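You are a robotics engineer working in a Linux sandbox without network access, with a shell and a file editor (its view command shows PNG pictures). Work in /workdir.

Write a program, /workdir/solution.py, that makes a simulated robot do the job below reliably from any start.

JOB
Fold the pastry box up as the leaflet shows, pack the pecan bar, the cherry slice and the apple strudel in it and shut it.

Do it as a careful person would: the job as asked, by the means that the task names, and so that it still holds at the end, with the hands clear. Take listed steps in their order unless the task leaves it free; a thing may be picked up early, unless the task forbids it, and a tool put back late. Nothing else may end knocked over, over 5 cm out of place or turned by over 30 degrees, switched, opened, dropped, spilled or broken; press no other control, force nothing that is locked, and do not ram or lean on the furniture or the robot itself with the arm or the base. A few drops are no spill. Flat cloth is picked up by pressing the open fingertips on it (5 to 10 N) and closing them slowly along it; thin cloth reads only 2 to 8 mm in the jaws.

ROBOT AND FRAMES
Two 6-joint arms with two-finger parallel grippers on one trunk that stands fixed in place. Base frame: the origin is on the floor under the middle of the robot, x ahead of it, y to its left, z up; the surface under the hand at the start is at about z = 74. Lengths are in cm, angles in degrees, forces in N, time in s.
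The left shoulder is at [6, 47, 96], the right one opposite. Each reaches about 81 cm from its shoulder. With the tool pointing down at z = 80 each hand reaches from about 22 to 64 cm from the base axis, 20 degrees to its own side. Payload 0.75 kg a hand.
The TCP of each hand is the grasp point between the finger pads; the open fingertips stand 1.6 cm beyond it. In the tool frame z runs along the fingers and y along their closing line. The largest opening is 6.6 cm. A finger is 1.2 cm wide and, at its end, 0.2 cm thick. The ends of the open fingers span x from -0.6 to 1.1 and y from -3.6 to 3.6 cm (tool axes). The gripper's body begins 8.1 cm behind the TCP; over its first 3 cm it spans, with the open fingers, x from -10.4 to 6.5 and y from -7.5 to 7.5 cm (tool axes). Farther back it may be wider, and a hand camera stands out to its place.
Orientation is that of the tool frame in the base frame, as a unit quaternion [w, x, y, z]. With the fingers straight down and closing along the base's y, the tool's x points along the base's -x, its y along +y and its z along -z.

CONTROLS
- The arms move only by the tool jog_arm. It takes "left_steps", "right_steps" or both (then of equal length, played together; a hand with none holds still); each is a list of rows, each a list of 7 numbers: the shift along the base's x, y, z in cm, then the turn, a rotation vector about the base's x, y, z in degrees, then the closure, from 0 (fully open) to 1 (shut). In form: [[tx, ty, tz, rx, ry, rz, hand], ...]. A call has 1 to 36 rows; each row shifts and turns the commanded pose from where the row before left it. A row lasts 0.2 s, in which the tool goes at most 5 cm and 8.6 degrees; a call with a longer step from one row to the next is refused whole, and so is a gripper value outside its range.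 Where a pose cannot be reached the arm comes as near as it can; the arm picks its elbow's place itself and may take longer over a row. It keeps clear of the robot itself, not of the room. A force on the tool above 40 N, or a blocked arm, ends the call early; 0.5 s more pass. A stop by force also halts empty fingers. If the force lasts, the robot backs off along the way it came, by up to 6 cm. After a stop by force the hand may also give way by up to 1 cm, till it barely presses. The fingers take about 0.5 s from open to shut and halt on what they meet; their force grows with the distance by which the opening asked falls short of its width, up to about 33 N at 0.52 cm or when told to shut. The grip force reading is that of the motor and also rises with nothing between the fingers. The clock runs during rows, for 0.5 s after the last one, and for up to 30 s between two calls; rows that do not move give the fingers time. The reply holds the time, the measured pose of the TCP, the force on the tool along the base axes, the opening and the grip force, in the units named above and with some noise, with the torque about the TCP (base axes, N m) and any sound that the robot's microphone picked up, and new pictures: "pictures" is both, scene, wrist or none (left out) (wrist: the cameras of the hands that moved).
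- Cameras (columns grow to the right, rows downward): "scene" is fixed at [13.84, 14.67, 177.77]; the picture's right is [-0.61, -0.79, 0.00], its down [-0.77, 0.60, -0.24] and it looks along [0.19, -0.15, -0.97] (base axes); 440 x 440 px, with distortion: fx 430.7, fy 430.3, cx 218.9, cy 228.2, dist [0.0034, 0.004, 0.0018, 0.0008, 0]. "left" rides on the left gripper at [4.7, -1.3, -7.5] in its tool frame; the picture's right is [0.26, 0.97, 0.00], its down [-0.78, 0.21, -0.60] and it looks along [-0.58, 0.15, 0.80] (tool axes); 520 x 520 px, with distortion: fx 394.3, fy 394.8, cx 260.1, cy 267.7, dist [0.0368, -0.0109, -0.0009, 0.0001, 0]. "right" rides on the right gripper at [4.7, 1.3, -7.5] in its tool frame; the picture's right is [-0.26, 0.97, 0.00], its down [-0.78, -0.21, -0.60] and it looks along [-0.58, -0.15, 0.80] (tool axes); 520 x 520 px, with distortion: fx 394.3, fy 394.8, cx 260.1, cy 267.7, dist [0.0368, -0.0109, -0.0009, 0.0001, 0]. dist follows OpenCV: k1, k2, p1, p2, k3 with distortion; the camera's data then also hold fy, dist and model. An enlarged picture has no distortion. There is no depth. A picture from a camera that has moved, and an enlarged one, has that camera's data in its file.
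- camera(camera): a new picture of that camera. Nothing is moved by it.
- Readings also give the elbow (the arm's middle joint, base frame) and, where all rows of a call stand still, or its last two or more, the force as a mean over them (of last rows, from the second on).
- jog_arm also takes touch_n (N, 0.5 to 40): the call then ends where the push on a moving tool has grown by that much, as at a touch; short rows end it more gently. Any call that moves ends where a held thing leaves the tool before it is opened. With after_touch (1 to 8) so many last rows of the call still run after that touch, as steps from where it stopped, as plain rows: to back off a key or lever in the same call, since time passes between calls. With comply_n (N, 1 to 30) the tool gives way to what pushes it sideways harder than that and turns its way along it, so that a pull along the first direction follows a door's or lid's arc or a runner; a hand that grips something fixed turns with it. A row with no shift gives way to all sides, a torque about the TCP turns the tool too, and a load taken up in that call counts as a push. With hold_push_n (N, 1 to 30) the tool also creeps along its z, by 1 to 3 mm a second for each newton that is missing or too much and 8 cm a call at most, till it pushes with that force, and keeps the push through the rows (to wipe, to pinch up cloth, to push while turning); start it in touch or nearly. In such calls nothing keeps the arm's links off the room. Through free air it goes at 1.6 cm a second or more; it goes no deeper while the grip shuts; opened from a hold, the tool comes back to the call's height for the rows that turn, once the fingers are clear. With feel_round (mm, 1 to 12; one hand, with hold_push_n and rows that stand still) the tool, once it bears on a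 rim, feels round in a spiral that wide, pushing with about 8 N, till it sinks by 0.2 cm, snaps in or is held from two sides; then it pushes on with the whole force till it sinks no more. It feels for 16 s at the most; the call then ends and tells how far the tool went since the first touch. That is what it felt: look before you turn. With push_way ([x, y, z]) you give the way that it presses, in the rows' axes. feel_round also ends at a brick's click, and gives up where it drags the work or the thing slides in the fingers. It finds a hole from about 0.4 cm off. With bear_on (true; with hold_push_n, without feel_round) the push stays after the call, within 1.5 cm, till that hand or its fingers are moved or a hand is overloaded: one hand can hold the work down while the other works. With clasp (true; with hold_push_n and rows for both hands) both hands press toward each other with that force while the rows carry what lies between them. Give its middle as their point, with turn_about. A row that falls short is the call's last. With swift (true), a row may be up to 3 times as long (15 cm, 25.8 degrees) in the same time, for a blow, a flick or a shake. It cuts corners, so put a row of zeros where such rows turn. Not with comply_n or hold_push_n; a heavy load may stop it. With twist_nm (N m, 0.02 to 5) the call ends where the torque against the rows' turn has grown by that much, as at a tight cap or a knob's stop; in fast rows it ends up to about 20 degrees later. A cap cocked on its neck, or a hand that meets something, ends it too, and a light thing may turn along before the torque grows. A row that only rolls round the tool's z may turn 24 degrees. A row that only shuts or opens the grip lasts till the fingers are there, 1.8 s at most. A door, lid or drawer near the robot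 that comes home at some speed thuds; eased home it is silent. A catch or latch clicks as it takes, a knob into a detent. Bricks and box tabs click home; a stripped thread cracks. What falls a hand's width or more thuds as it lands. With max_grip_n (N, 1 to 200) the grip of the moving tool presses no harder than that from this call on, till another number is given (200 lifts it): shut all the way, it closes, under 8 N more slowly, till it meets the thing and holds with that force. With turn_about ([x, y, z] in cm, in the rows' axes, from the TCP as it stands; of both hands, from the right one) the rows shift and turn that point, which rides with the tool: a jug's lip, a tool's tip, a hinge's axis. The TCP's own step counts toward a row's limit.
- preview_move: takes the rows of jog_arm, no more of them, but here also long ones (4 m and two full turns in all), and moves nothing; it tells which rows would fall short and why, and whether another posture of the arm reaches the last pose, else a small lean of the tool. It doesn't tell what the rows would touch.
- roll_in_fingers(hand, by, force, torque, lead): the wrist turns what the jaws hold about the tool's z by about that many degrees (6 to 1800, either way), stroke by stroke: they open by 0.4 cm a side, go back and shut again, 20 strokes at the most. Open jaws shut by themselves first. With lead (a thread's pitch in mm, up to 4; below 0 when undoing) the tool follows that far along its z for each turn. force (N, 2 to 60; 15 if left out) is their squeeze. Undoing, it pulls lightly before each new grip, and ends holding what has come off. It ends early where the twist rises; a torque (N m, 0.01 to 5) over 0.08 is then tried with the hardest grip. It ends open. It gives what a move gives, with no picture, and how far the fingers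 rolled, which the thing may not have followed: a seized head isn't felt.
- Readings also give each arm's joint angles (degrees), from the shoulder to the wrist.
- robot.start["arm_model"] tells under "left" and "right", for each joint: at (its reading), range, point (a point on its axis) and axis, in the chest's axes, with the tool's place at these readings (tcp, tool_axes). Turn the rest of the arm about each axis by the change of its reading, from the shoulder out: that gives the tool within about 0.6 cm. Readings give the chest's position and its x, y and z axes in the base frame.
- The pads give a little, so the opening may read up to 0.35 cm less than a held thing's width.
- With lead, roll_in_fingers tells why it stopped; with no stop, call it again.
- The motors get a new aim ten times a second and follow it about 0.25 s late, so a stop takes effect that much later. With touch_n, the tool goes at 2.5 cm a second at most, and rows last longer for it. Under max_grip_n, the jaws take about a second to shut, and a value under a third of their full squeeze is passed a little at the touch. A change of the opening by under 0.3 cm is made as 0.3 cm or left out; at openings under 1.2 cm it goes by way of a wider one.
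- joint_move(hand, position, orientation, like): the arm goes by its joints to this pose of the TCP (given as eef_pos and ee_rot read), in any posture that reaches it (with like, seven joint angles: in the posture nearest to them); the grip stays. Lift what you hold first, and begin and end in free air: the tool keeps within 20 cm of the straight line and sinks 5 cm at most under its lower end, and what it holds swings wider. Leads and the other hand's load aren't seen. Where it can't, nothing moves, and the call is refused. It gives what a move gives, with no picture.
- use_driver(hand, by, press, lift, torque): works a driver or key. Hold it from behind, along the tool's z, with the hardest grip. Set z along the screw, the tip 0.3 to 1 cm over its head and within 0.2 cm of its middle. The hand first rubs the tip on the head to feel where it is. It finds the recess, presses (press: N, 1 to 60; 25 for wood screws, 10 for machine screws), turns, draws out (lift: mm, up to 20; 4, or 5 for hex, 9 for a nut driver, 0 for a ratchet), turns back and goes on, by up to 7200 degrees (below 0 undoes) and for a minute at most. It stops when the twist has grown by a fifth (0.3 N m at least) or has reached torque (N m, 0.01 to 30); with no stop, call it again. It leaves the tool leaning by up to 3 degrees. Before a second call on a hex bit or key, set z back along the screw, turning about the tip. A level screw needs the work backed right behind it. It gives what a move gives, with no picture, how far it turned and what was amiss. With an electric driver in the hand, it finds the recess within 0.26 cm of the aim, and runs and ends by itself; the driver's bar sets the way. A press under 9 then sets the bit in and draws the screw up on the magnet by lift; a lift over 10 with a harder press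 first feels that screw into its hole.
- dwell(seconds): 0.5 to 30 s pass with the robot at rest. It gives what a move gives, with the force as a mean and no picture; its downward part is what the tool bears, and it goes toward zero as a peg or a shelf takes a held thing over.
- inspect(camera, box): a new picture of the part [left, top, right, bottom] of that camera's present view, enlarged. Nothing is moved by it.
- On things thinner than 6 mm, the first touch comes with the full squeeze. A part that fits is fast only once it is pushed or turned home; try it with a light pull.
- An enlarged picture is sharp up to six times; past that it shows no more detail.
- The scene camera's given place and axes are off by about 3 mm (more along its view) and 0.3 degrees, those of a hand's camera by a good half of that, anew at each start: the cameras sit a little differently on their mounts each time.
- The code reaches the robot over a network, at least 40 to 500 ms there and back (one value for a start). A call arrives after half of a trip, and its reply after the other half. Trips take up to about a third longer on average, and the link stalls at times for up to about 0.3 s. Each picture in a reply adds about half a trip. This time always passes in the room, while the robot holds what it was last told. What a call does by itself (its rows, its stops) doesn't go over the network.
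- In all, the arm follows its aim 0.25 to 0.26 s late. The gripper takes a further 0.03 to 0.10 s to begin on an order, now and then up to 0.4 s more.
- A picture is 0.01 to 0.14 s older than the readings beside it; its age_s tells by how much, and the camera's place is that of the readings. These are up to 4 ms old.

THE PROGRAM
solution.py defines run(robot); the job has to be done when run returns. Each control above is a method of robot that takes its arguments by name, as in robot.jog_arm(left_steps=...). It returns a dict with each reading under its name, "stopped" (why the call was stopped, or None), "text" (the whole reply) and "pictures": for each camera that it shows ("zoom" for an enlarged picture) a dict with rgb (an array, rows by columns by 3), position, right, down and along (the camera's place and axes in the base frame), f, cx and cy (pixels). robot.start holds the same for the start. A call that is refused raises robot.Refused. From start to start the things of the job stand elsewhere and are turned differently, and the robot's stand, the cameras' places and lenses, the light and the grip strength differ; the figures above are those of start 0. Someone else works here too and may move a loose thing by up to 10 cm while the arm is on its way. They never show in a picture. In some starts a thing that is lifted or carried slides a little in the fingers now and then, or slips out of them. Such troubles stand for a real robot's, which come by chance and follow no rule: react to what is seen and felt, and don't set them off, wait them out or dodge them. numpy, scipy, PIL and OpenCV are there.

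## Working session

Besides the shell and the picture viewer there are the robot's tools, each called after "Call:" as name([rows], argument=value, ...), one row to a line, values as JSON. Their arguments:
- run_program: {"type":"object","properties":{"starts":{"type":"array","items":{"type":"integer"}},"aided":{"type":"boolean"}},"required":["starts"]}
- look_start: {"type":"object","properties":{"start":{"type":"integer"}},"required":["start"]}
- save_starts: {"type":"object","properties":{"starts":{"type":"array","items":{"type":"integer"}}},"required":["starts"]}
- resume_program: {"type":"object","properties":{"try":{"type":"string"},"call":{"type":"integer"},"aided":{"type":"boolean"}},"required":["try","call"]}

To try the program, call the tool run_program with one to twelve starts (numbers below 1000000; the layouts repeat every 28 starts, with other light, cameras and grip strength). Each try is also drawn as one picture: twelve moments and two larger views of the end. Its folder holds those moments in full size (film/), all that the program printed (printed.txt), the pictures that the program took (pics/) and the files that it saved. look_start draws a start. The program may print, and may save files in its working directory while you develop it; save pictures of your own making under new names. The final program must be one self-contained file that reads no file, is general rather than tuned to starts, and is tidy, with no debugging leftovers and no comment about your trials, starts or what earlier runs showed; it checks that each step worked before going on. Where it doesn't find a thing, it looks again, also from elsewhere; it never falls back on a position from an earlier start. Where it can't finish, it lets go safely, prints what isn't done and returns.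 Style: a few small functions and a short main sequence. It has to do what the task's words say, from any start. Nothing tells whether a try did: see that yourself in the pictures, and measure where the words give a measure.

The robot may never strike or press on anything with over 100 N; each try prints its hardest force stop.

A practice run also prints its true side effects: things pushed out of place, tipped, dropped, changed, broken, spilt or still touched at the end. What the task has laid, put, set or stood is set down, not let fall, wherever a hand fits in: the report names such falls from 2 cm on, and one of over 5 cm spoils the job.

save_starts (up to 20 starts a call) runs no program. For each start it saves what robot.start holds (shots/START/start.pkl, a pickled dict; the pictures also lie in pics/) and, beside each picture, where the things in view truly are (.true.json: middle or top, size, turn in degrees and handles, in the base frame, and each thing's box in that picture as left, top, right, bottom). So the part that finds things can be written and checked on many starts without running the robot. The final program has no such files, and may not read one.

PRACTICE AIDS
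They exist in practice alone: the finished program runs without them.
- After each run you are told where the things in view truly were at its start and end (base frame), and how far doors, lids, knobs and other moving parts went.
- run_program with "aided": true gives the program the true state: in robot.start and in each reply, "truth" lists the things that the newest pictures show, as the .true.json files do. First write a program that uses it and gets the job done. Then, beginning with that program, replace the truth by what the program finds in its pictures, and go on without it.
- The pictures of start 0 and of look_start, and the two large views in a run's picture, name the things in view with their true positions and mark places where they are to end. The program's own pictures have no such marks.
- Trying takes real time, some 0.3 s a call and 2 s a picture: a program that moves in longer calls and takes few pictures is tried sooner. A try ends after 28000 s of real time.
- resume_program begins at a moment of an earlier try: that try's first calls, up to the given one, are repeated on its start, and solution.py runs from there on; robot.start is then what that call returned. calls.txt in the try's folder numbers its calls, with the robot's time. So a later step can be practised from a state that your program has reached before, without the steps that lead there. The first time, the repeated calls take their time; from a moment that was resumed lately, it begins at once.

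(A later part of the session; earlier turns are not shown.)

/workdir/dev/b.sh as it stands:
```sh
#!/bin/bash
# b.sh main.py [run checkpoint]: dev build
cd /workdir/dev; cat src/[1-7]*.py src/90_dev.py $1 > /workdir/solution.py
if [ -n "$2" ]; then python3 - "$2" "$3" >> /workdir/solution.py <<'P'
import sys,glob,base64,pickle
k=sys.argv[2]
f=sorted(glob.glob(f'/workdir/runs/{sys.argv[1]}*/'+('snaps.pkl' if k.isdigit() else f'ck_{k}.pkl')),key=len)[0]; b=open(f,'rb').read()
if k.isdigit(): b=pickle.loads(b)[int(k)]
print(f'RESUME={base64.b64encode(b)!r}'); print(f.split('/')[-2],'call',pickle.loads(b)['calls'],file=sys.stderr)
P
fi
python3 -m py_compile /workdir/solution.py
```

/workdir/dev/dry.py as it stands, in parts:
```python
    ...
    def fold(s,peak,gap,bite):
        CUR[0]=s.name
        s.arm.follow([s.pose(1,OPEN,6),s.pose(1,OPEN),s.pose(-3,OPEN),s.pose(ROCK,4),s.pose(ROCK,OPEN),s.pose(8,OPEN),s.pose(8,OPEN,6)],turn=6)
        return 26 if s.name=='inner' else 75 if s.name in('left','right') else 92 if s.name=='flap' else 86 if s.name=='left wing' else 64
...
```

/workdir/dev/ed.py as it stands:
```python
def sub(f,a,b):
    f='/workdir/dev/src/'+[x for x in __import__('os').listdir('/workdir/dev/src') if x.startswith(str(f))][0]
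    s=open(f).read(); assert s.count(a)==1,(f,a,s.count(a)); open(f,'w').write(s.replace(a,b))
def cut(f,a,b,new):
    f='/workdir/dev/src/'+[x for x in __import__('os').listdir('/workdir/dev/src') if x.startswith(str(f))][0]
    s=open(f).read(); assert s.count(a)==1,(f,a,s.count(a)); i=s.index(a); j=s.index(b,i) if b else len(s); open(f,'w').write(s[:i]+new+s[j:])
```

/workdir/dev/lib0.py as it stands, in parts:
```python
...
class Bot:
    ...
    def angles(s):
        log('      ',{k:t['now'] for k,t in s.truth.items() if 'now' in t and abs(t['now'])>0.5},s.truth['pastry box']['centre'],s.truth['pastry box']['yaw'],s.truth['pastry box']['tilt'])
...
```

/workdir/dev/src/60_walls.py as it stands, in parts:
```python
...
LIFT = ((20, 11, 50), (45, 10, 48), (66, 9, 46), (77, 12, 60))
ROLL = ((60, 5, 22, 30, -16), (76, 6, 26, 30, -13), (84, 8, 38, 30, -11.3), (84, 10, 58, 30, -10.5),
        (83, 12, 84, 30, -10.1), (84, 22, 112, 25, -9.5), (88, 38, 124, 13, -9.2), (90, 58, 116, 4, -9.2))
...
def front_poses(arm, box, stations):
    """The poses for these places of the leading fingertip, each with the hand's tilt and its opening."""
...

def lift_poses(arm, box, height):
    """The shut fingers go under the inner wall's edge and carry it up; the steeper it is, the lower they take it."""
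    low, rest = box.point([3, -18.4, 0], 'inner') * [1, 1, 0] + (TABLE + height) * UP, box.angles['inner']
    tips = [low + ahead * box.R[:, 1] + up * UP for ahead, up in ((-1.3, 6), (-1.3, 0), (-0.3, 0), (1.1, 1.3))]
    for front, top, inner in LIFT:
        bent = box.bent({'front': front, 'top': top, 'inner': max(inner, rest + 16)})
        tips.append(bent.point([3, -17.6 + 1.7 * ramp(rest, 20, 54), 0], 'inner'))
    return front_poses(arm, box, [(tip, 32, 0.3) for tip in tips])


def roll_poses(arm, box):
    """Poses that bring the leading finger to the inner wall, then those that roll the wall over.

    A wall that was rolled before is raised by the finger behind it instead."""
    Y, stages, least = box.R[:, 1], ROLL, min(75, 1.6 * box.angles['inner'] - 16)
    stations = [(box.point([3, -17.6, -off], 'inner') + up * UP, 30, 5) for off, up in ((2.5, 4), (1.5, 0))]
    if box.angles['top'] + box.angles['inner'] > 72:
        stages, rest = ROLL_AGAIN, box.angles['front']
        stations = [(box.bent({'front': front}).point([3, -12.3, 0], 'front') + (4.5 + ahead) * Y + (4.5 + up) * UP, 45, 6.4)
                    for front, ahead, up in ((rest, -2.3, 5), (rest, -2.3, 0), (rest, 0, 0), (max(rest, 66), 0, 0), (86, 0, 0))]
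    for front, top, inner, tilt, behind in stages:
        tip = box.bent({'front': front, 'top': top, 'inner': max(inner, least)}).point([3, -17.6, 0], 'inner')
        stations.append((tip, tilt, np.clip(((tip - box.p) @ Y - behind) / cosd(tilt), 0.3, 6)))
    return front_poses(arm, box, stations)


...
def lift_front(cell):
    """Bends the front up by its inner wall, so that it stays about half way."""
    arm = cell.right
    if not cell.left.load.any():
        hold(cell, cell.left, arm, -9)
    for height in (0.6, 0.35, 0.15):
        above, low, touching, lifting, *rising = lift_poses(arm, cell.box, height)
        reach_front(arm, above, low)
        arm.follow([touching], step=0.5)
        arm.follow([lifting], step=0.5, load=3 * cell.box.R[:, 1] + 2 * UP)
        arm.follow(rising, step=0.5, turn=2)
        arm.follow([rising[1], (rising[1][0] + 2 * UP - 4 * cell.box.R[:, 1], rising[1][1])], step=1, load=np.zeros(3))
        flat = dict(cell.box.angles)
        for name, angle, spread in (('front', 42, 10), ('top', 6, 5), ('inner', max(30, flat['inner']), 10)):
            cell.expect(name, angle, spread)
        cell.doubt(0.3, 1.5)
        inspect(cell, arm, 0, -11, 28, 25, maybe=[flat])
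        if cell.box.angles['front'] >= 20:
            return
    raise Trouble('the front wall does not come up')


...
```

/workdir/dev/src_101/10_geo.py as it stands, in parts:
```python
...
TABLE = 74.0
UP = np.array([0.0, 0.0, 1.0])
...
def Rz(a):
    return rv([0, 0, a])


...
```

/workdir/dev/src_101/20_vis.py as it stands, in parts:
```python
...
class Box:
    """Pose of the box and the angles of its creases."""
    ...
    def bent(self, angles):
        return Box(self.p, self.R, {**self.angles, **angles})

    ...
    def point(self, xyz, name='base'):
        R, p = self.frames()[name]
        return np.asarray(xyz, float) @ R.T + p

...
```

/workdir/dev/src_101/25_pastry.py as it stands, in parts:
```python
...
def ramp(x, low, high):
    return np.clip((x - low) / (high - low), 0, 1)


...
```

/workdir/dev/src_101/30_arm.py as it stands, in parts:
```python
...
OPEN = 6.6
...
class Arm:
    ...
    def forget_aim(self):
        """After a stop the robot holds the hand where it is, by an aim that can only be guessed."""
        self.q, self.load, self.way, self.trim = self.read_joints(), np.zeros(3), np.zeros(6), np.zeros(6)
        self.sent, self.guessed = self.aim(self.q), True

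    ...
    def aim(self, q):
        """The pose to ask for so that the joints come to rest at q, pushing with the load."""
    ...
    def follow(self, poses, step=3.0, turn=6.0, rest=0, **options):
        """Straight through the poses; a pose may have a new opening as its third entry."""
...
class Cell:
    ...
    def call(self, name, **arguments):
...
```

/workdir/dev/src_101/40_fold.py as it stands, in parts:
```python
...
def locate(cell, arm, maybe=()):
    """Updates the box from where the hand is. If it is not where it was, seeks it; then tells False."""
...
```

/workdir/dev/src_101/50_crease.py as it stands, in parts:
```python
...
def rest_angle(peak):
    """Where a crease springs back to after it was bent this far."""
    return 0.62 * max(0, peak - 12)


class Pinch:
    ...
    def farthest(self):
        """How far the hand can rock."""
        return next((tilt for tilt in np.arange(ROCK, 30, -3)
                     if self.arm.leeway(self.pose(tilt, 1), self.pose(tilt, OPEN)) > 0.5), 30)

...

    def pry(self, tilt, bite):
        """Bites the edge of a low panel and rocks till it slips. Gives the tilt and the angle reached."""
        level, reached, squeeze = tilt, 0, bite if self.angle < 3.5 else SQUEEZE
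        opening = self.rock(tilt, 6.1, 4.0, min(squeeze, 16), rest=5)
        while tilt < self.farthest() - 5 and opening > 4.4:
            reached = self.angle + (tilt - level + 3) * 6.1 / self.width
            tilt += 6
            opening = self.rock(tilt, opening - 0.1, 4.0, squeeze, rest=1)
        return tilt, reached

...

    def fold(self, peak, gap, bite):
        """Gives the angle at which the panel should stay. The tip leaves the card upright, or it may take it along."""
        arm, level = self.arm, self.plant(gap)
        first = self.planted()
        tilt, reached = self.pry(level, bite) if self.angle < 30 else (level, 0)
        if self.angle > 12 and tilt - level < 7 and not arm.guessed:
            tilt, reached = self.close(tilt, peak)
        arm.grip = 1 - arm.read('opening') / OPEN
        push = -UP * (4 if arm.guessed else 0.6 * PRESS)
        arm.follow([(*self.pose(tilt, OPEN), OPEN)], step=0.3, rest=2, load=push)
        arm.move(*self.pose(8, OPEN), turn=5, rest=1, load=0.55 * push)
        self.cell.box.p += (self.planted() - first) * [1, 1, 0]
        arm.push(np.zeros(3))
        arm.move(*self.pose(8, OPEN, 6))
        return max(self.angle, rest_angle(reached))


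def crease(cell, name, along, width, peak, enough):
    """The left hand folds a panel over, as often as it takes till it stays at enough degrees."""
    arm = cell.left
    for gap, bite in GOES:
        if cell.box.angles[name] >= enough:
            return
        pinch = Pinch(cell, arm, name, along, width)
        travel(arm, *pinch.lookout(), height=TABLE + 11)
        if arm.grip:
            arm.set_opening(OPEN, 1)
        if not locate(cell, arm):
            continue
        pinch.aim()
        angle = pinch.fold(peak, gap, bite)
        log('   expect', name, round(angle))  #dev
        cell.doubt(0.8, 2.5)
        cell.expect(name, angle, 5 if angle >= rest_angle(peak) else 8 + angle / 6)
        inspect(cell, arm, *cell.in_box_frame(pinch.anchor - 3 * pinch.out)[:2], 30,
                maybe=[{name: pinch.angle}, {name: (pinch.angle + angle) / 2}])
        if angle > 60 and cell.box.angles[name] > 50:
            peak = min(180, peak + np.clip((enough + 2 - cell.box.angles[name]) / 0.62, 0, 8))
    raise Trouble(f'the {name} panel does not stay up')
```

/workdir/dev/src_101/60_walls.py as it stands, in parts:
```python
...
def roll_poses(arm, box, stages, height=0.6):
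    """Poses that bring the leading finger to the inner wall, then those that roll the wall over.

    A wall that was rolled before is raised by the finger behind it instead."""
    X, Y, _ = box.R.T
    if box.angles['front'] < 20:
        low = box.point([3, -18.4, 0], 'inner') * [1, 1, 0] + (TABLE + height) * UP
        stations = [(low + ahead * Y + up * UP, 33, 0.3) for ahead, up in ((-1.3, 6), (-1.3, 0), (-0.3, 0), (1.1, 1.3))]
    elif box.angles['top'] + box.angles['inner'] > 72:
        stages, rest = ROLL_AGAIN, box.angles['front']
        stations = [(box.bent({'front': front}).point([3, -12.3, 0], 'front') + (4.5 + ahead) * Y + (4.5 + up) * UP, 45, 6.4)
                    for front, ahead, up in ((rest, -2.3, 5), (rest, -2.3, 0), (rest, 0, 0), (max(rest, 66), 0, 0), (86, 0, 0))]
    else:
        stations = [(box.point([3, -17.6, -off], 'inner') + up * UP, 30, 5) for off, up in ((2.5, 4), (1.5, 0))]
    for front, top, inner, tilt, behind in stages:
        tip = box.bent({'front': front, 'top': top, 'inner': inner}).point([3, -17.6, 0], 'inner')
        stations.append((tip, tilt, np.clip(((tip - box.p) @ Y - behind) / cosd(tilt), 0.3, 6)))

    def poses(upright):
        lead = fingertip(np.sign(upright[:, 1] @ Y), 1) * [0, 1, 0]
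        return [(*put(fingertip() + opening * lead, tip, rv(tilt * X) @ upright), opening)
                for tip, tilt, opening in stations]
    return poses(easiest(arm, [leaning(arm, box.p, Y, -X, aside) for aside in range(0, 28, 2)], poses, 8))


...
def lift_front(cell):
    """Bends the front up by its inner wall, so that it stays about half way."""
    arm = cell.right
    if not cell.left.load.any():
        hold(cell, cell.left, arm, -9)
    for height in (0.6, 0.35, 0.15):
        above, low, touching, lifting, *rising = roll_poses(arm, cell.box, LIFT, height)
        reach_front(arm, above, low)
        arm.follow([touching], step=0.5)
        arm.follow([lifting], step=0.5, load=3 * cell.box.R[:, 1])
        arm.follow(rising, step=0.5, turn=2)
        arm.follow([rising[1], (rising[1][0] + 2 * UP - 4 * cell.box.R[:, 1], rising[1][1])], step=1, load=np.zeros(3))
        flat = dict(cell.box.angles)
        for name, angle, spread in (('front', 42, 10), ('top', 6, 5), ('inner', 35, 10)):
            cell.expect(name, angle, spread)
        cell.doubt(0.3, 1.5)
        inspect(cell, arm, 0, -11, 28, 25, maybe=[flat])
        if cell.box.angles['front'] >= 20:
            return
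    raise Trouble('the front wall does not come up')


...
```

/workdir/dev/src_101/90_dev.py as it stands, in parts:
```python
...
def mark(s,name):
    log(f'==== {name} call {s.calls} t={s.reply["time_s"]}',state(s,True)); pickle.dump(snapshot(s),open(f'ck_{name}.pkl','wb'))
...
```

```bash
cd /workdir/runs; for d in 100_start89 100_start91 092_start19 097_start53 097_start32 102_start117; do echo "## $d"; awk '/==== fold_sides/{f=1} f{print} /expect inner/{n++} /look/&&n>=1&&/inner=/{ if (0) exit }' $d/log.txt | awk '/LBE=|RBE=/&&!/====/{exit} {print}' | grep -E 'inner' | cut -c1-150 | head -30; done
```

```text
## 100_start89
287l 0.2,-15.1,0.5 e0.1,0.0,0.1 F8,-14,22 w5.81/15  top=4.2 inner=4.0 
288l 0.2,-15.0,0.8 e0.2,0.0,0.1 F7,-13,25 w5.76/16  top=7.8 inner=7.8 
289l 0.2,-14.9,1.1 e0.2,0.0,0.1 F8,-13,22 w5.71/15  top=11.5 inner=11.9 
290l 0.1,-14.8,1.3 e0.0,0.1,-0.0 F5,-11,21 w4.75/11  top=11.8 inner=14.6 @35.9,15.5,-12 
291l 0.1,-14.6,1.5 e0.1,-0.3,0.1 F10,-14,23 w4.49/14  top=8.5 inner=24.1 
292l 0.1,-14.4,1.7 e0.0,-0.3,0.2 F10,-15,22 w4.44/13  top=6.6 inner=32.9 
293l 0.0,-14.0,1.8 e-0.0,-0.1,0.2 F7,-13,23 w4.39/12  top=5.8 inner=40.2 
294l -0.1,-14.7,2.5 e-0.1,0.1,0.1 F-4,4,9 w6.53/0  inner=15.3 @36.1,16.0,-12 
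   expect inner 22
300   look25 q=0.60 164 [78, 164, 164, 164] step [ 0.1 -0.1 -1.8  0.4  1.2  0. ] err [ 0.1  0.1 -0.4] inner=11±5(15)
302   look26 q=0.63 111 [111, 110, 111, 111] step [ 0.1 -0.   0.4  0.1  0.1 -0. ] err [ 0.1  0.1 -0.1] inner=13±2(15)
313l 0.1,-15.2,0.2 e0.1,0.2,0.0 F8,-13,20 w5.67/9  inner=15.6 
314l 0.1,-15.2,0.5 e0.1,-0.1,0.0 F7,-15,21 w5.60/10  inner=22.8 
315l 0.1,-15.0,0.8 e0.1,-0.0,0.1 F4,-9,24 w5.51/10  top=4.3 inner=28.2 
316l 0.1,-14.9,1.1 e0.1,0.0,0.1 F7,-12,24 w5.40/10  top=6.3 inner=34.7 
317l 0.2,-14.7,1.4 e0.2,0.0,0.1 F6,-10,25 w5.26/10  top=8.3 inner=41.0 
318l 0.2,-14.5,1.6 e0.2,0.1,0.1 F8,-12,21 w5.08/9  inner=49.7 
319l 0.2,-14.2,1.8 e0.2,0.2,0.1 F8,-11,23 w4.81/9  top=3.6 inner=64.0 
320l 0.1,-13.8,1.9 e0.1,0.3,0.1 F0,-7,25 w4.49/9  inner=75.8 
321l 0.1,-14.6,2.6 e0.1,0.2,0.1 F-1,2,10 w6.52/0  inner=35.9 
   expect inner 30
327   look27 q=0.57 187 [185, 185, 185, 185] step [ 0.  -0.  -0.5  0.  -0.  -0. ] err [0.  0.1 0.4] inner=40±2(36)
339   look28 q=0.56 181 [179, 181, 181, 181] step [ 0.  -0.  -0.4 -0.3 -0.2  0. ] err [0.1 0.1 0.7] inner=39±2(36)
341   look29 q=0.51 140 [140, 140, 140, 140] step [-0.  -0.1  0.1  0.   0.1  0. ] err [0.1 0.2 0.7] inner=39±2(36)
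351   look30 q=0.50 137 [135, 137, 137, 137] step [ 0.1 -0.2  0.2  0.1  0.2  0. ] err [ 0.   0.1 -0.2] inner=39±2(36)
## 100_start91
254l 0.1,-15.1,0.6 e0.1,0.0,0.1 F11,-16,20 w5.83/16  top=4.1 inner=4.0 
255l 0.1,-15.0,0.9 e0.1,0.1,0.1 F9,-15,24 w5.80/14  top=7.8 inner=7.9 
256l 0.1,-14.9,1.2 e0.1,0.1,0.1 F9,-13,25 w5.74/16  top=11.5 inner=12.3 
257l 0.1,-14.8,1.5 e0.1,0.1,0.1 F10,-15,24 w5.67/13  top=14.2 inner=17.0 
258l -0.1,-14.7,1.5 e-0.1,0.0,-0.0 F8,-13,20 w4.53/7  top=9.8 inner=21.3 @38.3,15.5,-12 
259l -0.1,-14.4,1.7 e-0.1,-0.3,0.2 F9,-15,23 w4.46/14  top=6.1 inner=32.1 
260l -0.1,-14.1,1.9 e-0.1,-0.2,0.2 F8,-14,23 w4.40/12  top=5.3 inner=39.2 
261l -0.2,-14.6,2.6 e-0.2,0.1,0.2 F-4,2,5 w6.51/0  inner=14.4 @38.3,16.0,-12 
   expect inner 22
267   look22 q=0.66 188 [60, 188, 188, 188] step [ 0.  -0.1 -1.3 -0.1  1.5  0. ] err [0.  0.1 0. ] inner=11±4(14)
269   look23 q=0.71 130 [130, 130, 130, 130] step [-0.  -0.1  0.4  0.1 -0.  -0. ] err [0.  0.1 0.3] inner=12±2(14)
282l 0.1,-15.3,0.5 e0.1,-0.2,0.1 F8,-14,20 w5.52/8  inner=21.1 
283l 0.1,-15.2,0.8 e0.1,-0.2,0.1 F8,-13,25 w5.42/9  top=3.8 inner=26.9 
284l 0.1,-15.1,1.1 e0.1,-0.2,0.1 F8,-14,21 w5.33/10  top=6.0 inner=32.7 
285l 0.1,-14.9,1.4 e0.1,-0.2,0.1 F9,-13,24 w5.21/10  top=8.1 inner=38.8 
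286l 0.1,-14.8,1.6 e0.1,-0.2,0.1 F5,-9,25 w5.05/8  top=8.4 inner=46.5 
287l 0.1,-14.5,1.8 e0.1,-0.1,0.1 F9,-13,21 w4.84/8  top=4.9 inner=59.3 
288l 0.1,-14.1,2.0 e0.1,0.0,0.2 F3,-10,24 w4.56/9  inner=71.7 
289l -0.0,-14.8,2.5 e-0.0,0.1,0.1 F-1,2,9 w6.48/0  inner=33.0 
   expect inner 29
295   look24 q=0.69 234 [232, 233, 232, 233] step [-0.  -0.  -0.5  0.1  0.1 -0. ] err [ 0.1  0.1 -0.2] inner=38±2(33)
307   look25 q=0.70 232 [231, 232, 232, 232] step [ 0.1 -0.   0.6  0.1 -0.1  0. ] err [0.  0.1 0.6] inner=37±2(33)
309   look26 q=0.61 174 [174, 173, 174, 174] step [-0.  -0.   0.2  0.   0.1  0. ] err [0.  0.1 0.7] inner=37±2(33)
319   look27 q=0.59 166 [166, 166, 166, 166] step [ 0.1 -0.1  0.2  0.1  0.1  0. ] err [ 0.   0.  -0.3] inner=37±2(33)
## 092_start19
218l -0.3,-14.9,0.3 e-0.3,0.2,-0.2 F8,-12,21 w5.87/16  top=4.0 inner=3.8 
219l -0.3,-14.9,0.6 e-0.3,0.2,-0.2 F8,-12,23 w5.83/15  top=7.7 inner=7.7 
220l -0.3,-14.8,0.9 e-0.3,0.2,-0.2 F7,-12,25 w5.78/16  top=11.2 inner=11.9 
221l -0.3,-14.6,1.2 e-0.3,0.2,-0.2 F3,-10,24 w5.70/14  top=14.3 inner=16.3 
   expect inner 13
229   look19 q=0.75 215 [111, 214, 215, 215] step [ 0.1 -0.1 -0.9  0.4  1.4  0.1] err [-0.3 -0.2 -0.3] inner=1±3(1)
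245l -0.1,-15.3,0.3 e-0.1,0.1,-0.2 F6,-10,23 w6.29/15  top=3.7 inner=6.2 
246l -0.1,-15.2,0.6 e-0.1,0.1,-0.2 F7,-12,23 w6.23/16  top=7.7 inner=10.9 
247l -0.1,-15.1,1.0 e-0.1,0.1,-0.2 F6,-12,23 w6.16/14  top=11.8 inner=15.2 
248l -0.1,-14.9,1.2 e-0.1,0.1,-0.2 F5,-11,25 w6.04/14  top=13.4 inner=21.5 
249l -0.4,-14.7,1.3 e-0.4,0.2,-0.4 F4,-8,11 w4.83/5  top=10.7 inner=24.7 @37.8,23.8,-13 
250l -0.5,-14.3,1.3 e-0.5,-0.1,-0.3 F3,-9,26 w4.24/9  top=5.2 inner=32.4 @38.0,24.4,-13 
251l -0.4,-15.1,2.0 e-0.4,-0.1,-0.1 F-3,2,9 w6.52/0  inner=10.6 
   expect inner 18
257   look21 q=0.75 216 [97, 216, 216, 216] step [ 0.1 -0.1 -0.7  0.6  1.8  0. ] err [-0.3 -0.2 -0. ] inner=9±4(11)
259   look22 q=0.77 142 [142, 142, 142, 142] step [ 0.1 -0.  -0.   0.   0.1 -0. ] err [-0.4 -0.1 -0. ] inner=10±2(11)
270l -0.1,-15.2,0.3 e-0.1,0.2,-0.2 F6,-11,17 w6.08/10  inner=17.0 
271l -0.1,-15.1,0.6 e-0.1,0.2,-0.2 F7,-11,23 w5.99/9  top=5.4 inner=22.8 
272l -0.1,-15.0,0.9 e-0.1,0.2,-0.2 F6,-10,24 w5.89/10  top=8.1 inner=28.1 
273l -0.1,-14.8,1.2 e-0.1,0.2,-0.2 F6,-8,23 w5.76/9  top=10.5 inner=34.3 
274l -0.1,-14.6,1.4 e-0.1,0.2,-0.2 F4,-7,24 w5.57/9  inner=43.2 
275l -0.2,-14.2,1.6 e-0.2,0.3,-0.2 F1,-7,23 w5.24/9  top=6.6 inner=56.3 
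276l -0.3,-13.9,1.7 e-0.3,0.4,-0.2 F-0,-5,32 w4.92/9  inner=69.6 @38.1,24.9,-13 
277l -0.3,-14.6,2.3 e-0.2,0.3,-0.1 F-2,4,10 w6.52/0  inner=32.7 
   expect inner 28
283   look23 q=0.69 236 [203, 208, 208, 207] step [ 0.1 -0.1 -0.2  0.3 -0.   0. ] err [-0.3 -0.2 -0.2] inner=36±2(33)
295   look24 q=0.69 239 [239, 239, 239, 239] step [ 0.  -0.   0.4 -0.  -0.   0. ] err [-0.3 -0.2 -0.6] inner=36±2(33)
297   look25 q=0.66 186 [186, 185, 186, 186] step [ 0.1 -0.  -0.  -0.   0.1  0. ] err [-0.4 -0.1 -0.5] inner=36±2(33)
307   look26 q=0.64 181 [180, 181, 181, 181] step [ 0.  -0.  -0.   0.   0.1  0. ] err [-0.3 -0.1 -0.6] inner=36±2(33)
## 097_start53
222l 0.0,-15.5,0.5 e0.0,-0.5,0.0 F8,-16,22 w5.67/16  top=4.0 inner=3.9 
223l 0.0,-15.5,0.7 e0.0,-0.5,0.0 F8,-15,25 w5.61/14  top=7.7 inner=7.6 
224l 0.0,-15.4,1.1 e0.0,-0.5,0.1 F7,-15,23 w5.55/15  top=11.0 inner=11.6 
225l 0.0,-15.3,1.3 e0.0,-0.5,0.0 F6,-13,23 w5.52/14  top=14.3 inner=15.7 
226l -0.1,-15.2,1.4 e-0.1,-0.5,-0.1 F8,-13,21 w4.53/6  top=9.9 inner=20.4 @36.6,16.1,-10 
227l -0.1,-15.0,1.6 e-0.1,-0.9,0.1 F10,-16,24 w4.44/14  top=7.0 inner=30.2 
228l -0.1,-14.3,1.6 e-0.1,-0.4,-0.1 F5,-10,22 w3.72/0  inner=9.5 
   expect inner 22
235   look19 q=0.67 187 [89, 187, 187, 187] step [ 0.1 -0.1 -0.7  0.3  1.3  0. ] err [ 0.9 -0.6 -0.5] inner=7±3(10)
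237   look20 q=0.74 136 [136, 136, 136, 136] step [-0.   0.   0.2 -0.   0.1 -0. ] err [ 0.8 -0.6 -0.4] inner=7±2(10)
251l 0.1,-15.1,0.1 e0.1,0.3,0.0 F3,-8,18 w6.00/10  inner=10.1 
252l 0.1,-15.0,0.5 e0.1,0.2,-0.0 F8,-15,21 w5.94/10  inner=15.8 
253l 0.1,-15.0,0.8 e0.1,0.2,0.0 F7,-13,25 w5.88/10  top=5.2 inner=21.1 
254l 0.1,-14.9,1.1 e0.1,0.2,0.0 F7,-11,26 w5.79/9  top=8.1 inner=26.6 
255l 0.1,-14.7,1.3 e0.1,0.2,0.0 F3,-8,22 w5.67/10  top=10.8 inner=31.9 
256l 0.1,-14.6,1.6 e0.1,0.2,0.0 F8,-13,25 w5.52/9  inner=40.3 
257l 0.1,-14.3,1.9 e0.1,0.2,0.1 F7,-10,22 w5.28/9  top=7.0 inner=53.4 
258l 0.1,-14.0,2.1 e0.1,0.3,0.1 F7,-11,21 w4.98/9  top=3.5 inner=65.9 
259l -0.0,-14.4,2.5 e-0.0,0.4,0.1 F-4,4,6 w6.54/0  inner=30.1 
   expect inner 27
265   look21 q=0.65 214 [181, 198, 198, 199] step [ 0.1 -0.1 -0.6  0.   0.   0. ] err [ 0.8 -0.6 -0.9] inner=31±3(30)
277   look22 q=0.62 197 [196, 197, 196, 196] step [-0.1 -0.   0.6 -0.1  0.   0. ] err [ 0.9 -0.5 -0.4] inner=31±3(30)
279   look23 q=0.58 161 [161, 161, 161, 161] step [ 0.1 -0.   0.   0.   0.1  0. ] err [ 0.9 -0.5 -0.5] inner=31±3(30)
288   look24 q=0.59 164 [157, 164, 164, 164] step [ 0.2 -0.2  0.1  0.1  0.2  0. ] err [ 0.9 -0.6 -0.4] inner=31±3(30)
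## 097_start32
218l -0.3,-15.4,0.4 e-0.3,-0.1,-0.1 F8,-16,23 w6.14/13  top=4.4 inner=4.2 
219l -0.3,-15.3,0.7 e-0.3,-0.1,-0.1 F9,-16,22 w6.10/15  top=8.2 inner=8.3 
220l -0.3,-15.2,1.0 e-0.3,-0.1,-0.1 F10,-14,24 w6.01/16  top=12.2 inner=12.9 
221l -0.5,-14.5,0.9 e-0.5,0.5,-0.5 F4,-7,23 w3.84/0  inner=3.1 @38.4,15.3,-9 
   expect inner 8
228   look20 q=0.65 176 [71, 176, 176, 175] step [ 0.  -0.2 -0.4  0.4  0.9  0.1] err [-0.4  0.1 -0.1] inner=2±3(3)
230   look21 q=0.73 137 [136, 136, 137, 136] step [-0.1  0.  -0.  -0.1  0.   0. ] err [-0.4  0.1 -0.2] inner=2±2(3)
242l -0.1,-15.3,0.0 e-0.1,0.0,-0.1 F9,-16,18 w5.68/15  inner=3.4 
243l -0.2,-15.1,0.3 e-0.2,-0.0,-0.2 F1,-8,21 w5.64/19  top=3.0 inner=7.8 
244l -0.2,-15.0,0.6 e-0.2,0.0,-0.1 F9,-15,25 w5.60/17  top=6.5 inner=11.7 
245l -0.3,-14.9,0.8 e-0.3,-0.0,-0.2 F8,-14,21 w4.57/19  inner=15.6 @38.7,16.7,-10 
246l -0.4,-14.6,1.0 e-0.4,-0.3,-0.1 F9,-16,24 w4.54/18  inner=22.6 
247l -0.3,-14.6,1.2 e-0.3,-0.3,-0.1 F9,-14,26 w4.50/17  top=6.0 inner=29.5 
248l -0.4,-14.4,1.4 e-0.4,-0.3,-0.1 F10,-16,22 w4.45/15  top=5.2 inner=36.9 
249l -0.4,-14.1,1.6 e-0.4,-0.2,-0.1 F5,-12,22 w4.39/13  top=3.8 inner=45.2 
250l -0.5,-14.7,2.3 e-0.5,0.1,-0.1 F-6,4,10 w6.53/0  inner=18.5 @38.7,17.3,-10 
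   expect inner 24
256   look22 q=0.64 179 [68, 167, 166, 166] step [ 0.1 -0.1 -1.2  0.5  1.3  0. ] err [-0.4  0.  -0.3] inner=20±5(18)
268   look23 q=0.60 178 [149, 178, 178, 178] step [-0.  -0.   1.  -0.3  0.2  0. ] err [-0.3  0.  -0. ] inner=19±4(18)
270   look24 q=0.56 156 [156, 156, 156, 156] step [ 0.1  0.  -0.  -0.   0.1  0. ] err [-0.4  0.1 -0. ] inner=19±4(18)
278   look25 q=0.54 151 [150, 151, 150, 151] step [ 0.1 -0.   0.   0.   0.1  0. ] err [-0.4  0.1 -0. ] inner=19±4(18)
## 102_start117
214l -0.0,-15.1,0.5 e-0.1,-0.0,-0.0 F8,-14,20 w5.91/15  top=4.2 inner=4.0 
215l -0.0,-15.1,0.8 e-0.0,0.0,0.0 F7,-12,25 w5.85/16  top=8.3 inner=8.3 
216l -0.0,-15.0,1.1 e-0.1,0.0,0.0 F6,-11,24 w5.81/14  top=11.8 inner=12.2 
217l -0.0,-14.8,1.4 e-0.0,0.1,0.1 F7,-11,23 w5.72/14  top=14.3 inner=18.0 
218l -0.2,-14.4,1.3 e-0.2,0.4,-0.3 F2,-8,21 w4.01/0  inner=6.4 @38.3,15.1,-12 
   expect inner 13
225   look19 q=0.75 215 [121, 215, 215, 215] step [ 0.  -0.  -0.4  0.1  1.3 -0. ] err [-0.1  0.   0.2] inner=5±3(6)
227   look20 q=0.79 147 [147, 146, 146, 145] step [-0.   0.   0.2  0.   0.  -0. ] err [-0.1  0.1  0.4] inner=5±2(6)
240l -0.0,-15.3,0.5 e-0.0,-0.1,0.0 F9,-14,21 w5.76/9  top=3.2 inner=11.6 
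241l -0.0,-15.2,0.8 e-0.0,-0.1,0.1 F8,-14,24 w5.72/10  top=6.5 inner=16.1 
242l -0.0,-15.1,1.1 e-0.0,-0.1,0.1 F9,-13,24 w5.62/9  top=9.8 inner=20.7 
243l -0.0,-14.9,1.4 e-0.0,-0.1,0.1 F7,-12,25 w5.55/10  top=12.6 inner=25.8 
244l -0.0,-14.7,1.6 e-0.0,-0.0,0.1 F8,-12,22 w5.42/10  inner=33.9 
245l -0.0,-14.5,1.9 e-0.0,0.0,0.1 F7,-10,22 w5.22/10  top=7.9 inner=47.7 
246l 0.0,-14.2,2.0 e-0.0,0.1,0.1 F7,-12,23 w5.00/10  top=4.0 inner=60.4 
247l -0.1,-14.7,2.4 e-0.1,0.1,0.1 F-4,3,9 w6.48/0  inner=27.2 
   expect inner 25
253   look21 q=0.71 237 [230, 230, 230, 230] step [ 0.   0.  -0.4  0.   0.1 -0. ] err [-0.1 -0.  -0. ] inner=30±3(27)
265   look22 q=0.71 221 [221, 221, 221, 221] step [ 0.   0.   0.7 -0.   0.   0. ] err [-0.1 -0.  -0.3] inner=30±3(27)
267   look23 q=0.65 185 [184, 184, 185, 184] step [-0.  -0.   0.1  0.   0.1  0. ] err [-0.1  0.  -0.3] inner=30±3(27)
276   look24 q=0.63 179 [179, 179, 179, 179] step [-0.1 -0.1  0.   0.   0.   0. ] err [ 0.   0.1 -0.2] inner=30±3(27)
```

```bash
cd /workdir/dev; python3 - <<'E'
from ed import *
sub(60,"""        bent = box.bent({'front': front, 'top': top, 'inner': max(inner, rest + 16)})
        tips.append(bent.point([3, -17.6 + 1.7 * ramp(rest, 20, 54), 0], 'inner'))""","""        bent = box.bent({'front': front, 'top': top, 'inner': max(inner, rest + 24)})
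        tips.append(bent.point([3, -17.5 + 1.2 * ramp(rest, 14, 32), 0], 'inner'))""")
sub(60,"Y, stages, least = box.R[:, 1], ROLL, min(75, 1.6 * box.angles['inner'] - 16)","Y, stages = box.R[:, 1], ROLL")
sub(60,"'inner': max(inner, least)}","'inner': inner}")
sub(60,"load=3 * cell.box.R[:, 1] + 2 * UP)","load=3 * cell.box.R[:, 1])")
sub(60,"('inner', max(30, flat['inner']), 10)","('inner', max(25, flat['inner']), 8)")
sub(50,'''    def pry(self, tilt, bite):
        """Bites the edge of a low panel and rocks till it slips. Gives the tilt and the angle reached."""''','''    def pry(self, tilt, bite, enough):
        """Bites the edge of a low panel and rocks till it slips or is well up. Gives the tilt and the angle reached."""''')
sub(50,"while tilt < self.farthest() - 5 and opening > 4.4:","while tilt < self.farthest() - 5 and opening > 4.4 and rest_angle(reached) < enough + 8:")
sub(50,"def fold(self, peak, gap, bite):","def fold(self, peak, enough, gap, bite):")
sub(50,"self.pry(level, bite) if","self.pry(level, bite, enough) if")
sub(50,"pinch.fold(peak, gap, bite)","pinch.fold(peak, enough, gap, bite)")
sub(50,"        if not locate(cell, arm):\n            continue","        if not locate(cell, arm) or cell.box.angles[name] >= enough:\n            continue")
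E
grep -n "def ramp" -A4 src/*.py; grep -n "pinch.fold\|\.fold(\|roll_poses\|LIFT" dry.py; cat > mp.py <<'E'
def main(cell):
    cell.verbose=1
    cell.call('camera',camera='scene'); cell.call('camera',camera='right')
    cell.box=Box([39.0,14.6,TABLE],Rz(-11),{**cell.box.angles,'inner':31,'top':2,'front':0})
    arm=cell.right
    arm.grip=1-0.3/OPEN; arm.forget_aim(); arm.guessed=False
    L=cell.left; L.grip=1-0.2/OPEN; L.forget_aim(); L.load=-22*UP; L.sent=L.aim(L.q); L.guessed=False
    above, low, touching, lifting, *rising = lift_poses(arm, cell.box, 0.6)
    arm.follow([touching], step=0.5)
    arm.follow([lifting], step=0.5, load=3 * cell.box.R[:, 1])
    for pose in rising: arm.follow([pose], step=0.5, turn=2)
    arm.follow([rising[1], (rising[1][0] + 2 * UP - 4 * cell.box.R[:, 1], rising[1][1])], step=1, load=np.zeros(3))
    cell.mark('done')
E
./b.sh mp.py 102_start117 fold_all_ears
```

```text
src/25_pastry.py:6:def ramp(x, low, high):
src/25_pastry.py-7-    return np.clip((x - low) / (high - low), 0, 1)
src/25_pastry.py-8-
src/25_pastry.py-9-
src/25_pastry.py-10-def relief(image):102_start117 call 350
```

Call:
resume_program(try="101_start117", call=406, aided=true)

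```text
start 117: the program ran to its end; ended at 813 s after 9 calls; force stops 0; side effects: bake box is still touched; picture: runs/111_start117/film.png
truly, at the start (base frame, cm): pastry box middle [41.4, 11.9, 74.1], turned -32.0 degrees; pecan bar middle [54.4, -28.5, 75.6], turned -166.0 degrees; pastry box inside top [41.5, 12.0, 74.3], turned -32.0 degrees; cherry slice middle [47.3, -30.4, 75.5], turned -166.0 degrees; apple strudel middle [40.1, -32.3, 75.8], turned -168.0 degrees; baking tray middle [47.3, -30.4, 74.5], turned -165.0 degrees; pastry box inner wall middle [32.8, -2.0, 74.1], turned to -0.0 degrees (shut 90.0, open 0.0); pastry box wall top middle [34.2, 0.2, 74.1], turned to -0.0 degrees (shut 90.0, open 0.0); pastry box front wall middle [35.5, 2.4, 74.1], turned to -0.0 degrees (shut 90.0, open 0.0); pastry box left front ear middle [26.3, 7.8, 74.1], turned to -0.0 degrees (shut 90.0, open 0.0); pastry box right front ear middle [44.5, -3.4, 74.1], turned to -0.0 degrees (shut 90.0, open 0.0); pastry box left side middle [32.3, 17.5, 74.1], turned to 0.0 degrees (shut 90.0, open 0.0); pastry box right side middle [50.5, 6.3, 74.1], turned to 0.0 degrees (shut 90.0, open 0.0); pastry box back wall middle [47.3, 21.4, 74.1], turned to -0.0 degrees (shut 90.0, open 0.0); pastry box left back ear middle [38.2, 26.9, 74.1], turned to 0.0 degrees (shut 90.0, open 0.0); pastry box right back ear middle [56.3, 15.8, 74.1], turned to 0.0 degrees (shut 90.0, open 0.0)
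truly, at the end (base frame, cm): pastry box middle [39.1, 14.6, 74.1], turned -10.0 degrees; pecan bar middle [54.4, -28.5, 75.6], turned -166.0 degrees; cherry slice middle [47.3, -30.4, 75.5], turned -166.0 degrees; apple strudel middle [40.1, -32.3, 75.8], turned -168.0 degrees; pastry box back wall middle [41.1, 25.6, 74.1], turned to 0.0 degrees (shut 90.0, open 0.0); pastry box inner wall middle [36.6, 0.9, 79.2], turned to 35.9 degrees (shut 90.0, open 0.0); pastry box left back ear middle [33.9, 24.0, 77.1], turned to 95.0 degrees (shut 90.0, open 0.0); pastry box right back ear middle [47.1, 21.6, 77.0], turned to 94.8 degrees (shut 90.0, open 0.0); pastry box wall top middle [36.8, 1.9, 76.9], turned to 1.5 degrees (shut 90.0, open 0.0); pastry box front wall middle [37.2, 4.0, 75.4], turned to 34.3 degrees (shut 90.0, open 0.0); pastry box left side middle [30.1, 16.2, 76.3], turned to 70.1 degrees (shut 90.0, open 0.0); pastry box right front ear middle [43.8, 5.2, 77.1], turned to 94.4 degrees (shut 90.0, open 0.0); pastry box right side middle [48.0, 13.0, 76.3], turned to 73.4 degrees (shut 90.0, open 0.0); pastry box left front ear middle [31.2, 7.6, 77.2], turned to 95.0 degrees (shut 90.0, open 0.0); pastry box lid middle [43.0, 36.1, 74.1], turned to -0.0 degrees (shut 90.0, open 0.0); pastry box left lid wing middle [33.5, 38.1, 74.2], turned to 0.0 degrees (shut 90.0, open 0.0)
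truly, parts that move: pastry box inner wall turns from 90 (shut) to 0 (open) degrees: -0 at the start, -0 to 66.6 on the way, 35.9 at the end; pastry box wall top turns from 90 (shut) to 0 (open) degrees: -0 at the start, -0 to 11.8 on the way, 1.5 at the end; pastry box front wall turns from 90 (shut) to 0 (open) degrees: -0 at the start, -0 to 73.4 on the way, 34.3 at the end; pastry box left front ear turns from 90 (shut) to 0 (open) degrees: -0 at the start, -0 to 95 on the way, 95 at the end; pastry box right front ear turns from 90 (shut) to 0 (open) degrees: -0 at the start, -0 to 94.4 on the way, 94.4 at the end; pastry box left side turns from 90 (shut) to 0 (open) degrees: 0 at the start, 0 to 70.1 on the way, 70.1 at the end; pastry box right side turns from 90 (shut) to 0 (open) degrees: 0 at the start, 0 to 73.4 on the way, 73.4 at the end; pastry box back wall turns from 90 (shut) to 0 (open) degrees: -0 at the start, -0 to -0 on the way, 0 at the end
```

```bash
cd /workdir/runs; cut -c1-190 111_start117/log.txt | head -90
```

```text
353r 3.1,-18.0,0.5 e0.1,0.2,0.0 F-2,-4,-0 w0.29/0  inner=32.0 left=70.1 LFE=95.0 LBE=95.0 right=73.4 RFE=94.4 RBE=94.8 @39.0,14.5,-11 
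354r 3.3,-16.9,1.7 e0.3,-0.0,-0.2 F-0,-5,-2 w0.25/0  top=3.2 inner=49.6 
355r 3.3,-14.3,4.2 e0.3,-0.1,-0.0 F-4,-12,2 w0.23/0  front=15.9 top=10.0 inner=61.6 
356r 3.2,-12.1,5.6 e0.2,-0.1,-0.4 F-4,-12,2 w0.25/0  front=35.5 top=11.8 inner=66.6 
357r 3.2,-9.7,6.6 e0.2,0.0,-0.1 F-6,-12,3 w0.27/0  front=59.8 top=10.0 inner=61.7 
358r 3.1,-8.1,6.6 e0.1,0.1,0.1 F-3,-12,4 w0.29/0  front=73.4 inner=61.3 
359r 2.6,-16.0,7.3 e-0.3,-0.0,-0.7 F6,10,-4 w0.29/0  front=34.3 inner=35.9 
==== done call 359 t=813.1 front=34.3 inner=35.9 left=70.1 LFE=95.0 LBE=95.0 right=73.4 RFE=94.4 RBE=94.8 @39.1,14.6,-10
==== end call 359 t 813.1 front=34.3 inner=35.9 left=70.1 LFE=95.0 LBE=95.0 right=73.4 RFE=94.4 RBE=94.8 @39.1,14.6,-10
```

```bash
cd /workdir/dev; python3 - <<'E'
from ed import *
cut(60,"def lift_poses(arm, box, height):","def roll_poses",'''def lift_poses(arm, box, height):
    """The shut fingertips go under the inner wall's edge at this height and carry it up; the lower, the deeper they take it."""
    low = box.point([3, -18.4, 0], 'inner') * [1, 1, 0] + (TABLE + height) * UP
    tips = [low + ahead * box.R[:, 1] + up * UP for ahead, up in ((-1.3, 6), (-1.3, 0), (-0.3, 0), (1.1, 1.3))]
    tips += [box.bent({'front': front, 'top': top, 'inner': inner}).point([3, -16.8 - height, 0], 'inner')
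             for front, top, inner in LIFT]
    return front_poses(arm, box, [(tip, 32, 0.3) for tip in tips])


''')
E
./b.sh mp.py 102_start117 fold_all_ears
```

```text
102_start117 call 350
```

Call:
resume_program(try="101_start117", call=406, aided=true)

```text
start 117: the program ran to its end; ended at 815 s after 9 calls; force stops 0; side effects: bake box is still touched; picture: runs/112_start117/film.png
truly, at the start (base frame, cm): pastry box middle [41.4, 11.9, 74.1], turned -32.0 degrees; pecan bar middle [54.4, -28.5, 75.6], turned -166.0 degrees; pastry box inside top [41.5, 12.0, 74.3], turned -32.0 degrees; cherry slice middle [47.3, -30.4, 75.5], turned -166.0 degrees; apple strudel middle [40.1, -32.3, 75.8], turned -168.0 degrees; baking tray middle [47.3, -30.4, 74.5], turned -165.0 degrees; pastry box inner wall middle [32.8, -2.0, 74.1], turned to -0.0 degrees (shut 90.0, open 0.0); pastry box wall top middle [34.2, 0.2, 74.1], turned to -0.0 degrees (shut 90.0, open 0.0); pastry box front wall middle [35.5, 2.4, 74.1], turned to -0.0 degrees (shut 90.0, open 0.0); pastry box left front ear middle [26.3, 7.8, 74.1], turned to -0.0 degrees (shut 90.0, open 0.0); pastry box right front ear middle [44.5, -3.4, 74.1], turned to -0.0 degrees (shut 90.0, open 0.0); pastry box left side middle [32.3, 17.5, 74.1], turned to 0.0 degrees (shut 90.0, open 0.0); pastry box right side middle [50.5, 6.3, 74.1], turned to 0.0 degrees (shut 90.0, open 0.0); pastry box back wall middle [47.3, 21.4, 74.1], turned to -0.0 degrees (shut 90.0, open 0.0); pastry box left back ear middle [38.2, 26.9, 74.1], turned to 0.0 degrees (shut 90.0, open 0.0); pastry box right back ear middle [56.3, 15.8, 74.1], turned to 0.0 degrees (shut 90.0, open 0.0)
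truly, at the end (base frame, cm): pastry box middle [39.1, 14.6, 74.1], turned -10.0 degrees; pecan bar middle [54.4, -28.5, 75.6], turned -166.0 degrees; cherry slice middle [47.3, -30.4, 75.5], turned -166.0 degrees; apple strudel middle [40.1, -32.3, 75.8], turned -168.0 degrees; pastry box back wall middle [41.1, 25.6, 74.1], turned to 0.0 degrees (shut 90.0, open 0.0); pastry box inner wall middle [36.6, 1.1, 79.5], turned to 32.7 degrees (shut 90.0, open 0.0); pastry box left back ear middle [33.9, 24.0, 77.1], turned to 95.0 degrees (shut 90.0, open 0.0); pastry box right back ear middle [47.1, 21.6, 77.0], turned to 94.8 degrees (shut 90.0, open 0.0); pastry box wall top middle [36.8, 2.1, 77.1], turned to 1.4 degrees (shut 90.0, open 0.0); pastry box left side middle [30.1, 16.2, 76.3], turned to 70.1 degrees (shut 90.0, open 0.0); pastry box front wall middle [37.2, 4.1, 75.5], turned to 37.9 degrees (shut 90.0, open 0.0); pastry box right side middle [48.0, 13.0, 76.3], turned to 73.4 degrees (shut 90.0, open 0.0); pastry box right front ear middle [43.8, 5.2, 77.1], turned to 94.4 degrees (shut 90.0, open 0.0); pastry box left front ear middle [31.2, 7.6, 77.2], turned to 95.0 degrees (shut 90.0, open 0.0); pastry box lid middle [43.0, 36.1, 74.1], turned to -0.0 degrees (shut 90.0, open 0.0); pastry box left lid wing middle [33.5, 38.1, 74.2], turned to 0.0 degrees (shut 90.0, open 0.0)
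truly, parts that move: pastry box inner wall turns from 90 (shut) to 0 (open) degrees: -0 at the start, -0 to 55.4 on the way, 32.7 at the end; pastry box wall top turns from 90 (shut) to 0 (open) degrees: -0 at the start, -0 to 8.7 on the way, 1.4 at the end; pastry box front wall turns from 90 (shut) to 0 (open) degrees: -0 at the start, -0 to 80.1 on the way, 37.9 at the end; pastry box left front ear turns from 90 (shut) to 0 (open) degrees: -0 at the start, -0 to 95 on the way, 95 at the end; pastry box right front ear turns from 90 (shut) to 0 (open) degrees: -0 at the start, -0 to 94.4 on the way, 94.4 at the end; pastry box left side turns from 90 (shut) to 0 (open) degrees: 0 at the start, 0 to 70.1 on the way, 70.1 at the end; pastry box right side turns from 90 (shut) to 0 (open) degrees: 0 at the start, 0 to 73.4 on the way, 73.4 at the end; pastry box back wall turns from 90 (shut) to 0 (open) degrees: -0 at the start, -0 to -0 on the way, 0 at the end
```

```bash
cd /workdir/runs; cut -c1-190 112_start117/log.txt | head -90; for d in 104 105 106 107; do echo "## $d"; cut -c1-170 ${d}_start115/log.txt | head -40; done
```

```text
353r 3.1,-18.0,0.5 e0.1,0.2,-0.0 F-2,-4,-1 w0.29/0  inner=32.1 left=70.1 LFE=95.0 LBE=95.0 right=73.4 RFE=94.4 RBE=94.8 @39.0,14.5,-11 
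354r 3.2,-16.8,1.7 e0.2,0.0,-0.1 F-1,-5,-2 w0.25/0  top=3.5 inner=50.2 
355r 3.1,-14.8,4.3 e0.1,-0.2,-0.9 F2,-1,-8 w0.25/0  front=16.3 top=8.1 inner=54.9 
356r 2.9,-12.0,6.8 e-0.1,0.0,-0.3 F-5,-11,2 w0.27/0  front=42.2 top=8.7 inner=55.3 
357r 2.9,-9.5,7.4 e-0.1,0.0,-0.3 F-6,-12,2 w0.27/0  front=62.7 top=8.4 inner=53.3 
358r 2.9,-7.1,7.1 e-0.1,0.2,0.1 F-4,-13,4 w0.29/0  front=80.1 inner=55.4 
359r 2.7,-16.0,8.3 e-0.3,-0.0,-0.7 F6,10,-4 w0.29/0  front=37.9 inner=32.7 
==== done call 359 t=814.4 front=37.9 inner=32.7 left=70.1 LFE=95.0 LBE=95.0 right=73.4 RFE=94.4 RBE=94.8 @39.1,14.6,-10
==== end call 359 t 814.4 front=37.9 inner=32.7 left=70.1 LFE=95.0 LBE=95.0 right=73.4 RFE=94.4 RBE=94.8 @39.1,14.6,-10
## 104
## 105
## 106
3r 0.7,-8.3,5.5 e-0.0,-0.0,0.0 F-6,-6,2 w0.97/0  front=90.0 top=90.7 back=90.7 lid=80.8 flap=121.7 left=89.3 LW=87.4 right=89.3 RW=87.3 @40.7,2.3,9 
5r 0.9,-16.2,13.3 e0.2,0.1,-0.2 F10,3,-7 w1.21/1  front=89.4 top=83.0 inner=96.1 back=82.7 lid=65.8 flap=92.3 LW=87.0 RW=86.9 @42.8,-8.7,8 z78.3 tilt28 
==== end call 7 t 1889.1 front=89.4 top=83.0 inner=96.1 back=82.7 lid=65.8 flap=92.1 left=89.3 LW=87.0 right=89.3 RBE=89.0 RW=86.9 @42.7,-8.8,8 z78.3 tilt28
## 107
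3r 0.7,-8.3,5.5 e-0.0,-0.0,0.0 F-4,-4,5 w0.97/0  front=90.1 top=90.8 back=90.7 lid=80.8 flap=121.6 left=89.3 LW=87.4 right=89.3 RW=87.3 @40.7,2.3,9 
4r 0.7,-8.3,5.5 e0.0,0.4,0.1 F10,5,-3 w1.05/0  front=89.4 flap=122.4 
5r 0.5,-8.6,5.6 e-0.1,0.7,0.1 F10,7,-3 w1.09/0  back=90.3 lid=81.2 flap=121.9 
6r 0.3,-8.9,5.5 e-0.3,0.9,0.0 F9,7,-3 w1.09/0  back=88.7 lid=82.8 flap=117.6 @40.4,1.6,9 
7r 0.2,-9.2,5.6 e-0.4,1.1,0.1 F9,8,-4 w1.09/0  back=86.7 lid=84.8 flap=111.5 
8r -0.1,-9.8,5.9 e-0.7,0.9,-0.6 F12,8,-12 w1.09/0  back=86.4 lid=85.5 flap=111.8 @40.1,0.5,10 z74.3 tilt1 
10r 0.9,-16.8,12.3 e0.3,0.0,-0.1 F11,2,-6 w1.21/0  top=87.1 inner=92.0 back=82.3 lid=64.7 flap=93.2 LW=86.9 RW=86.9 @42.9,-8.7,8 z77.8 tilt24 
==== end call 12 t 1895.1 front=89.3 top=86.8 inner=92.2 back=82.3 lid=64.7 flap=92.1 left=89.3 LW=86.9 right=89.3 RBE=89.0 RW=86.9 @42.9,-8.8,8 z77.8 tilt24cut: 104_start115/log.txt: No such file or directory
cut: 105_start115/log.txt: No such file or directory
```

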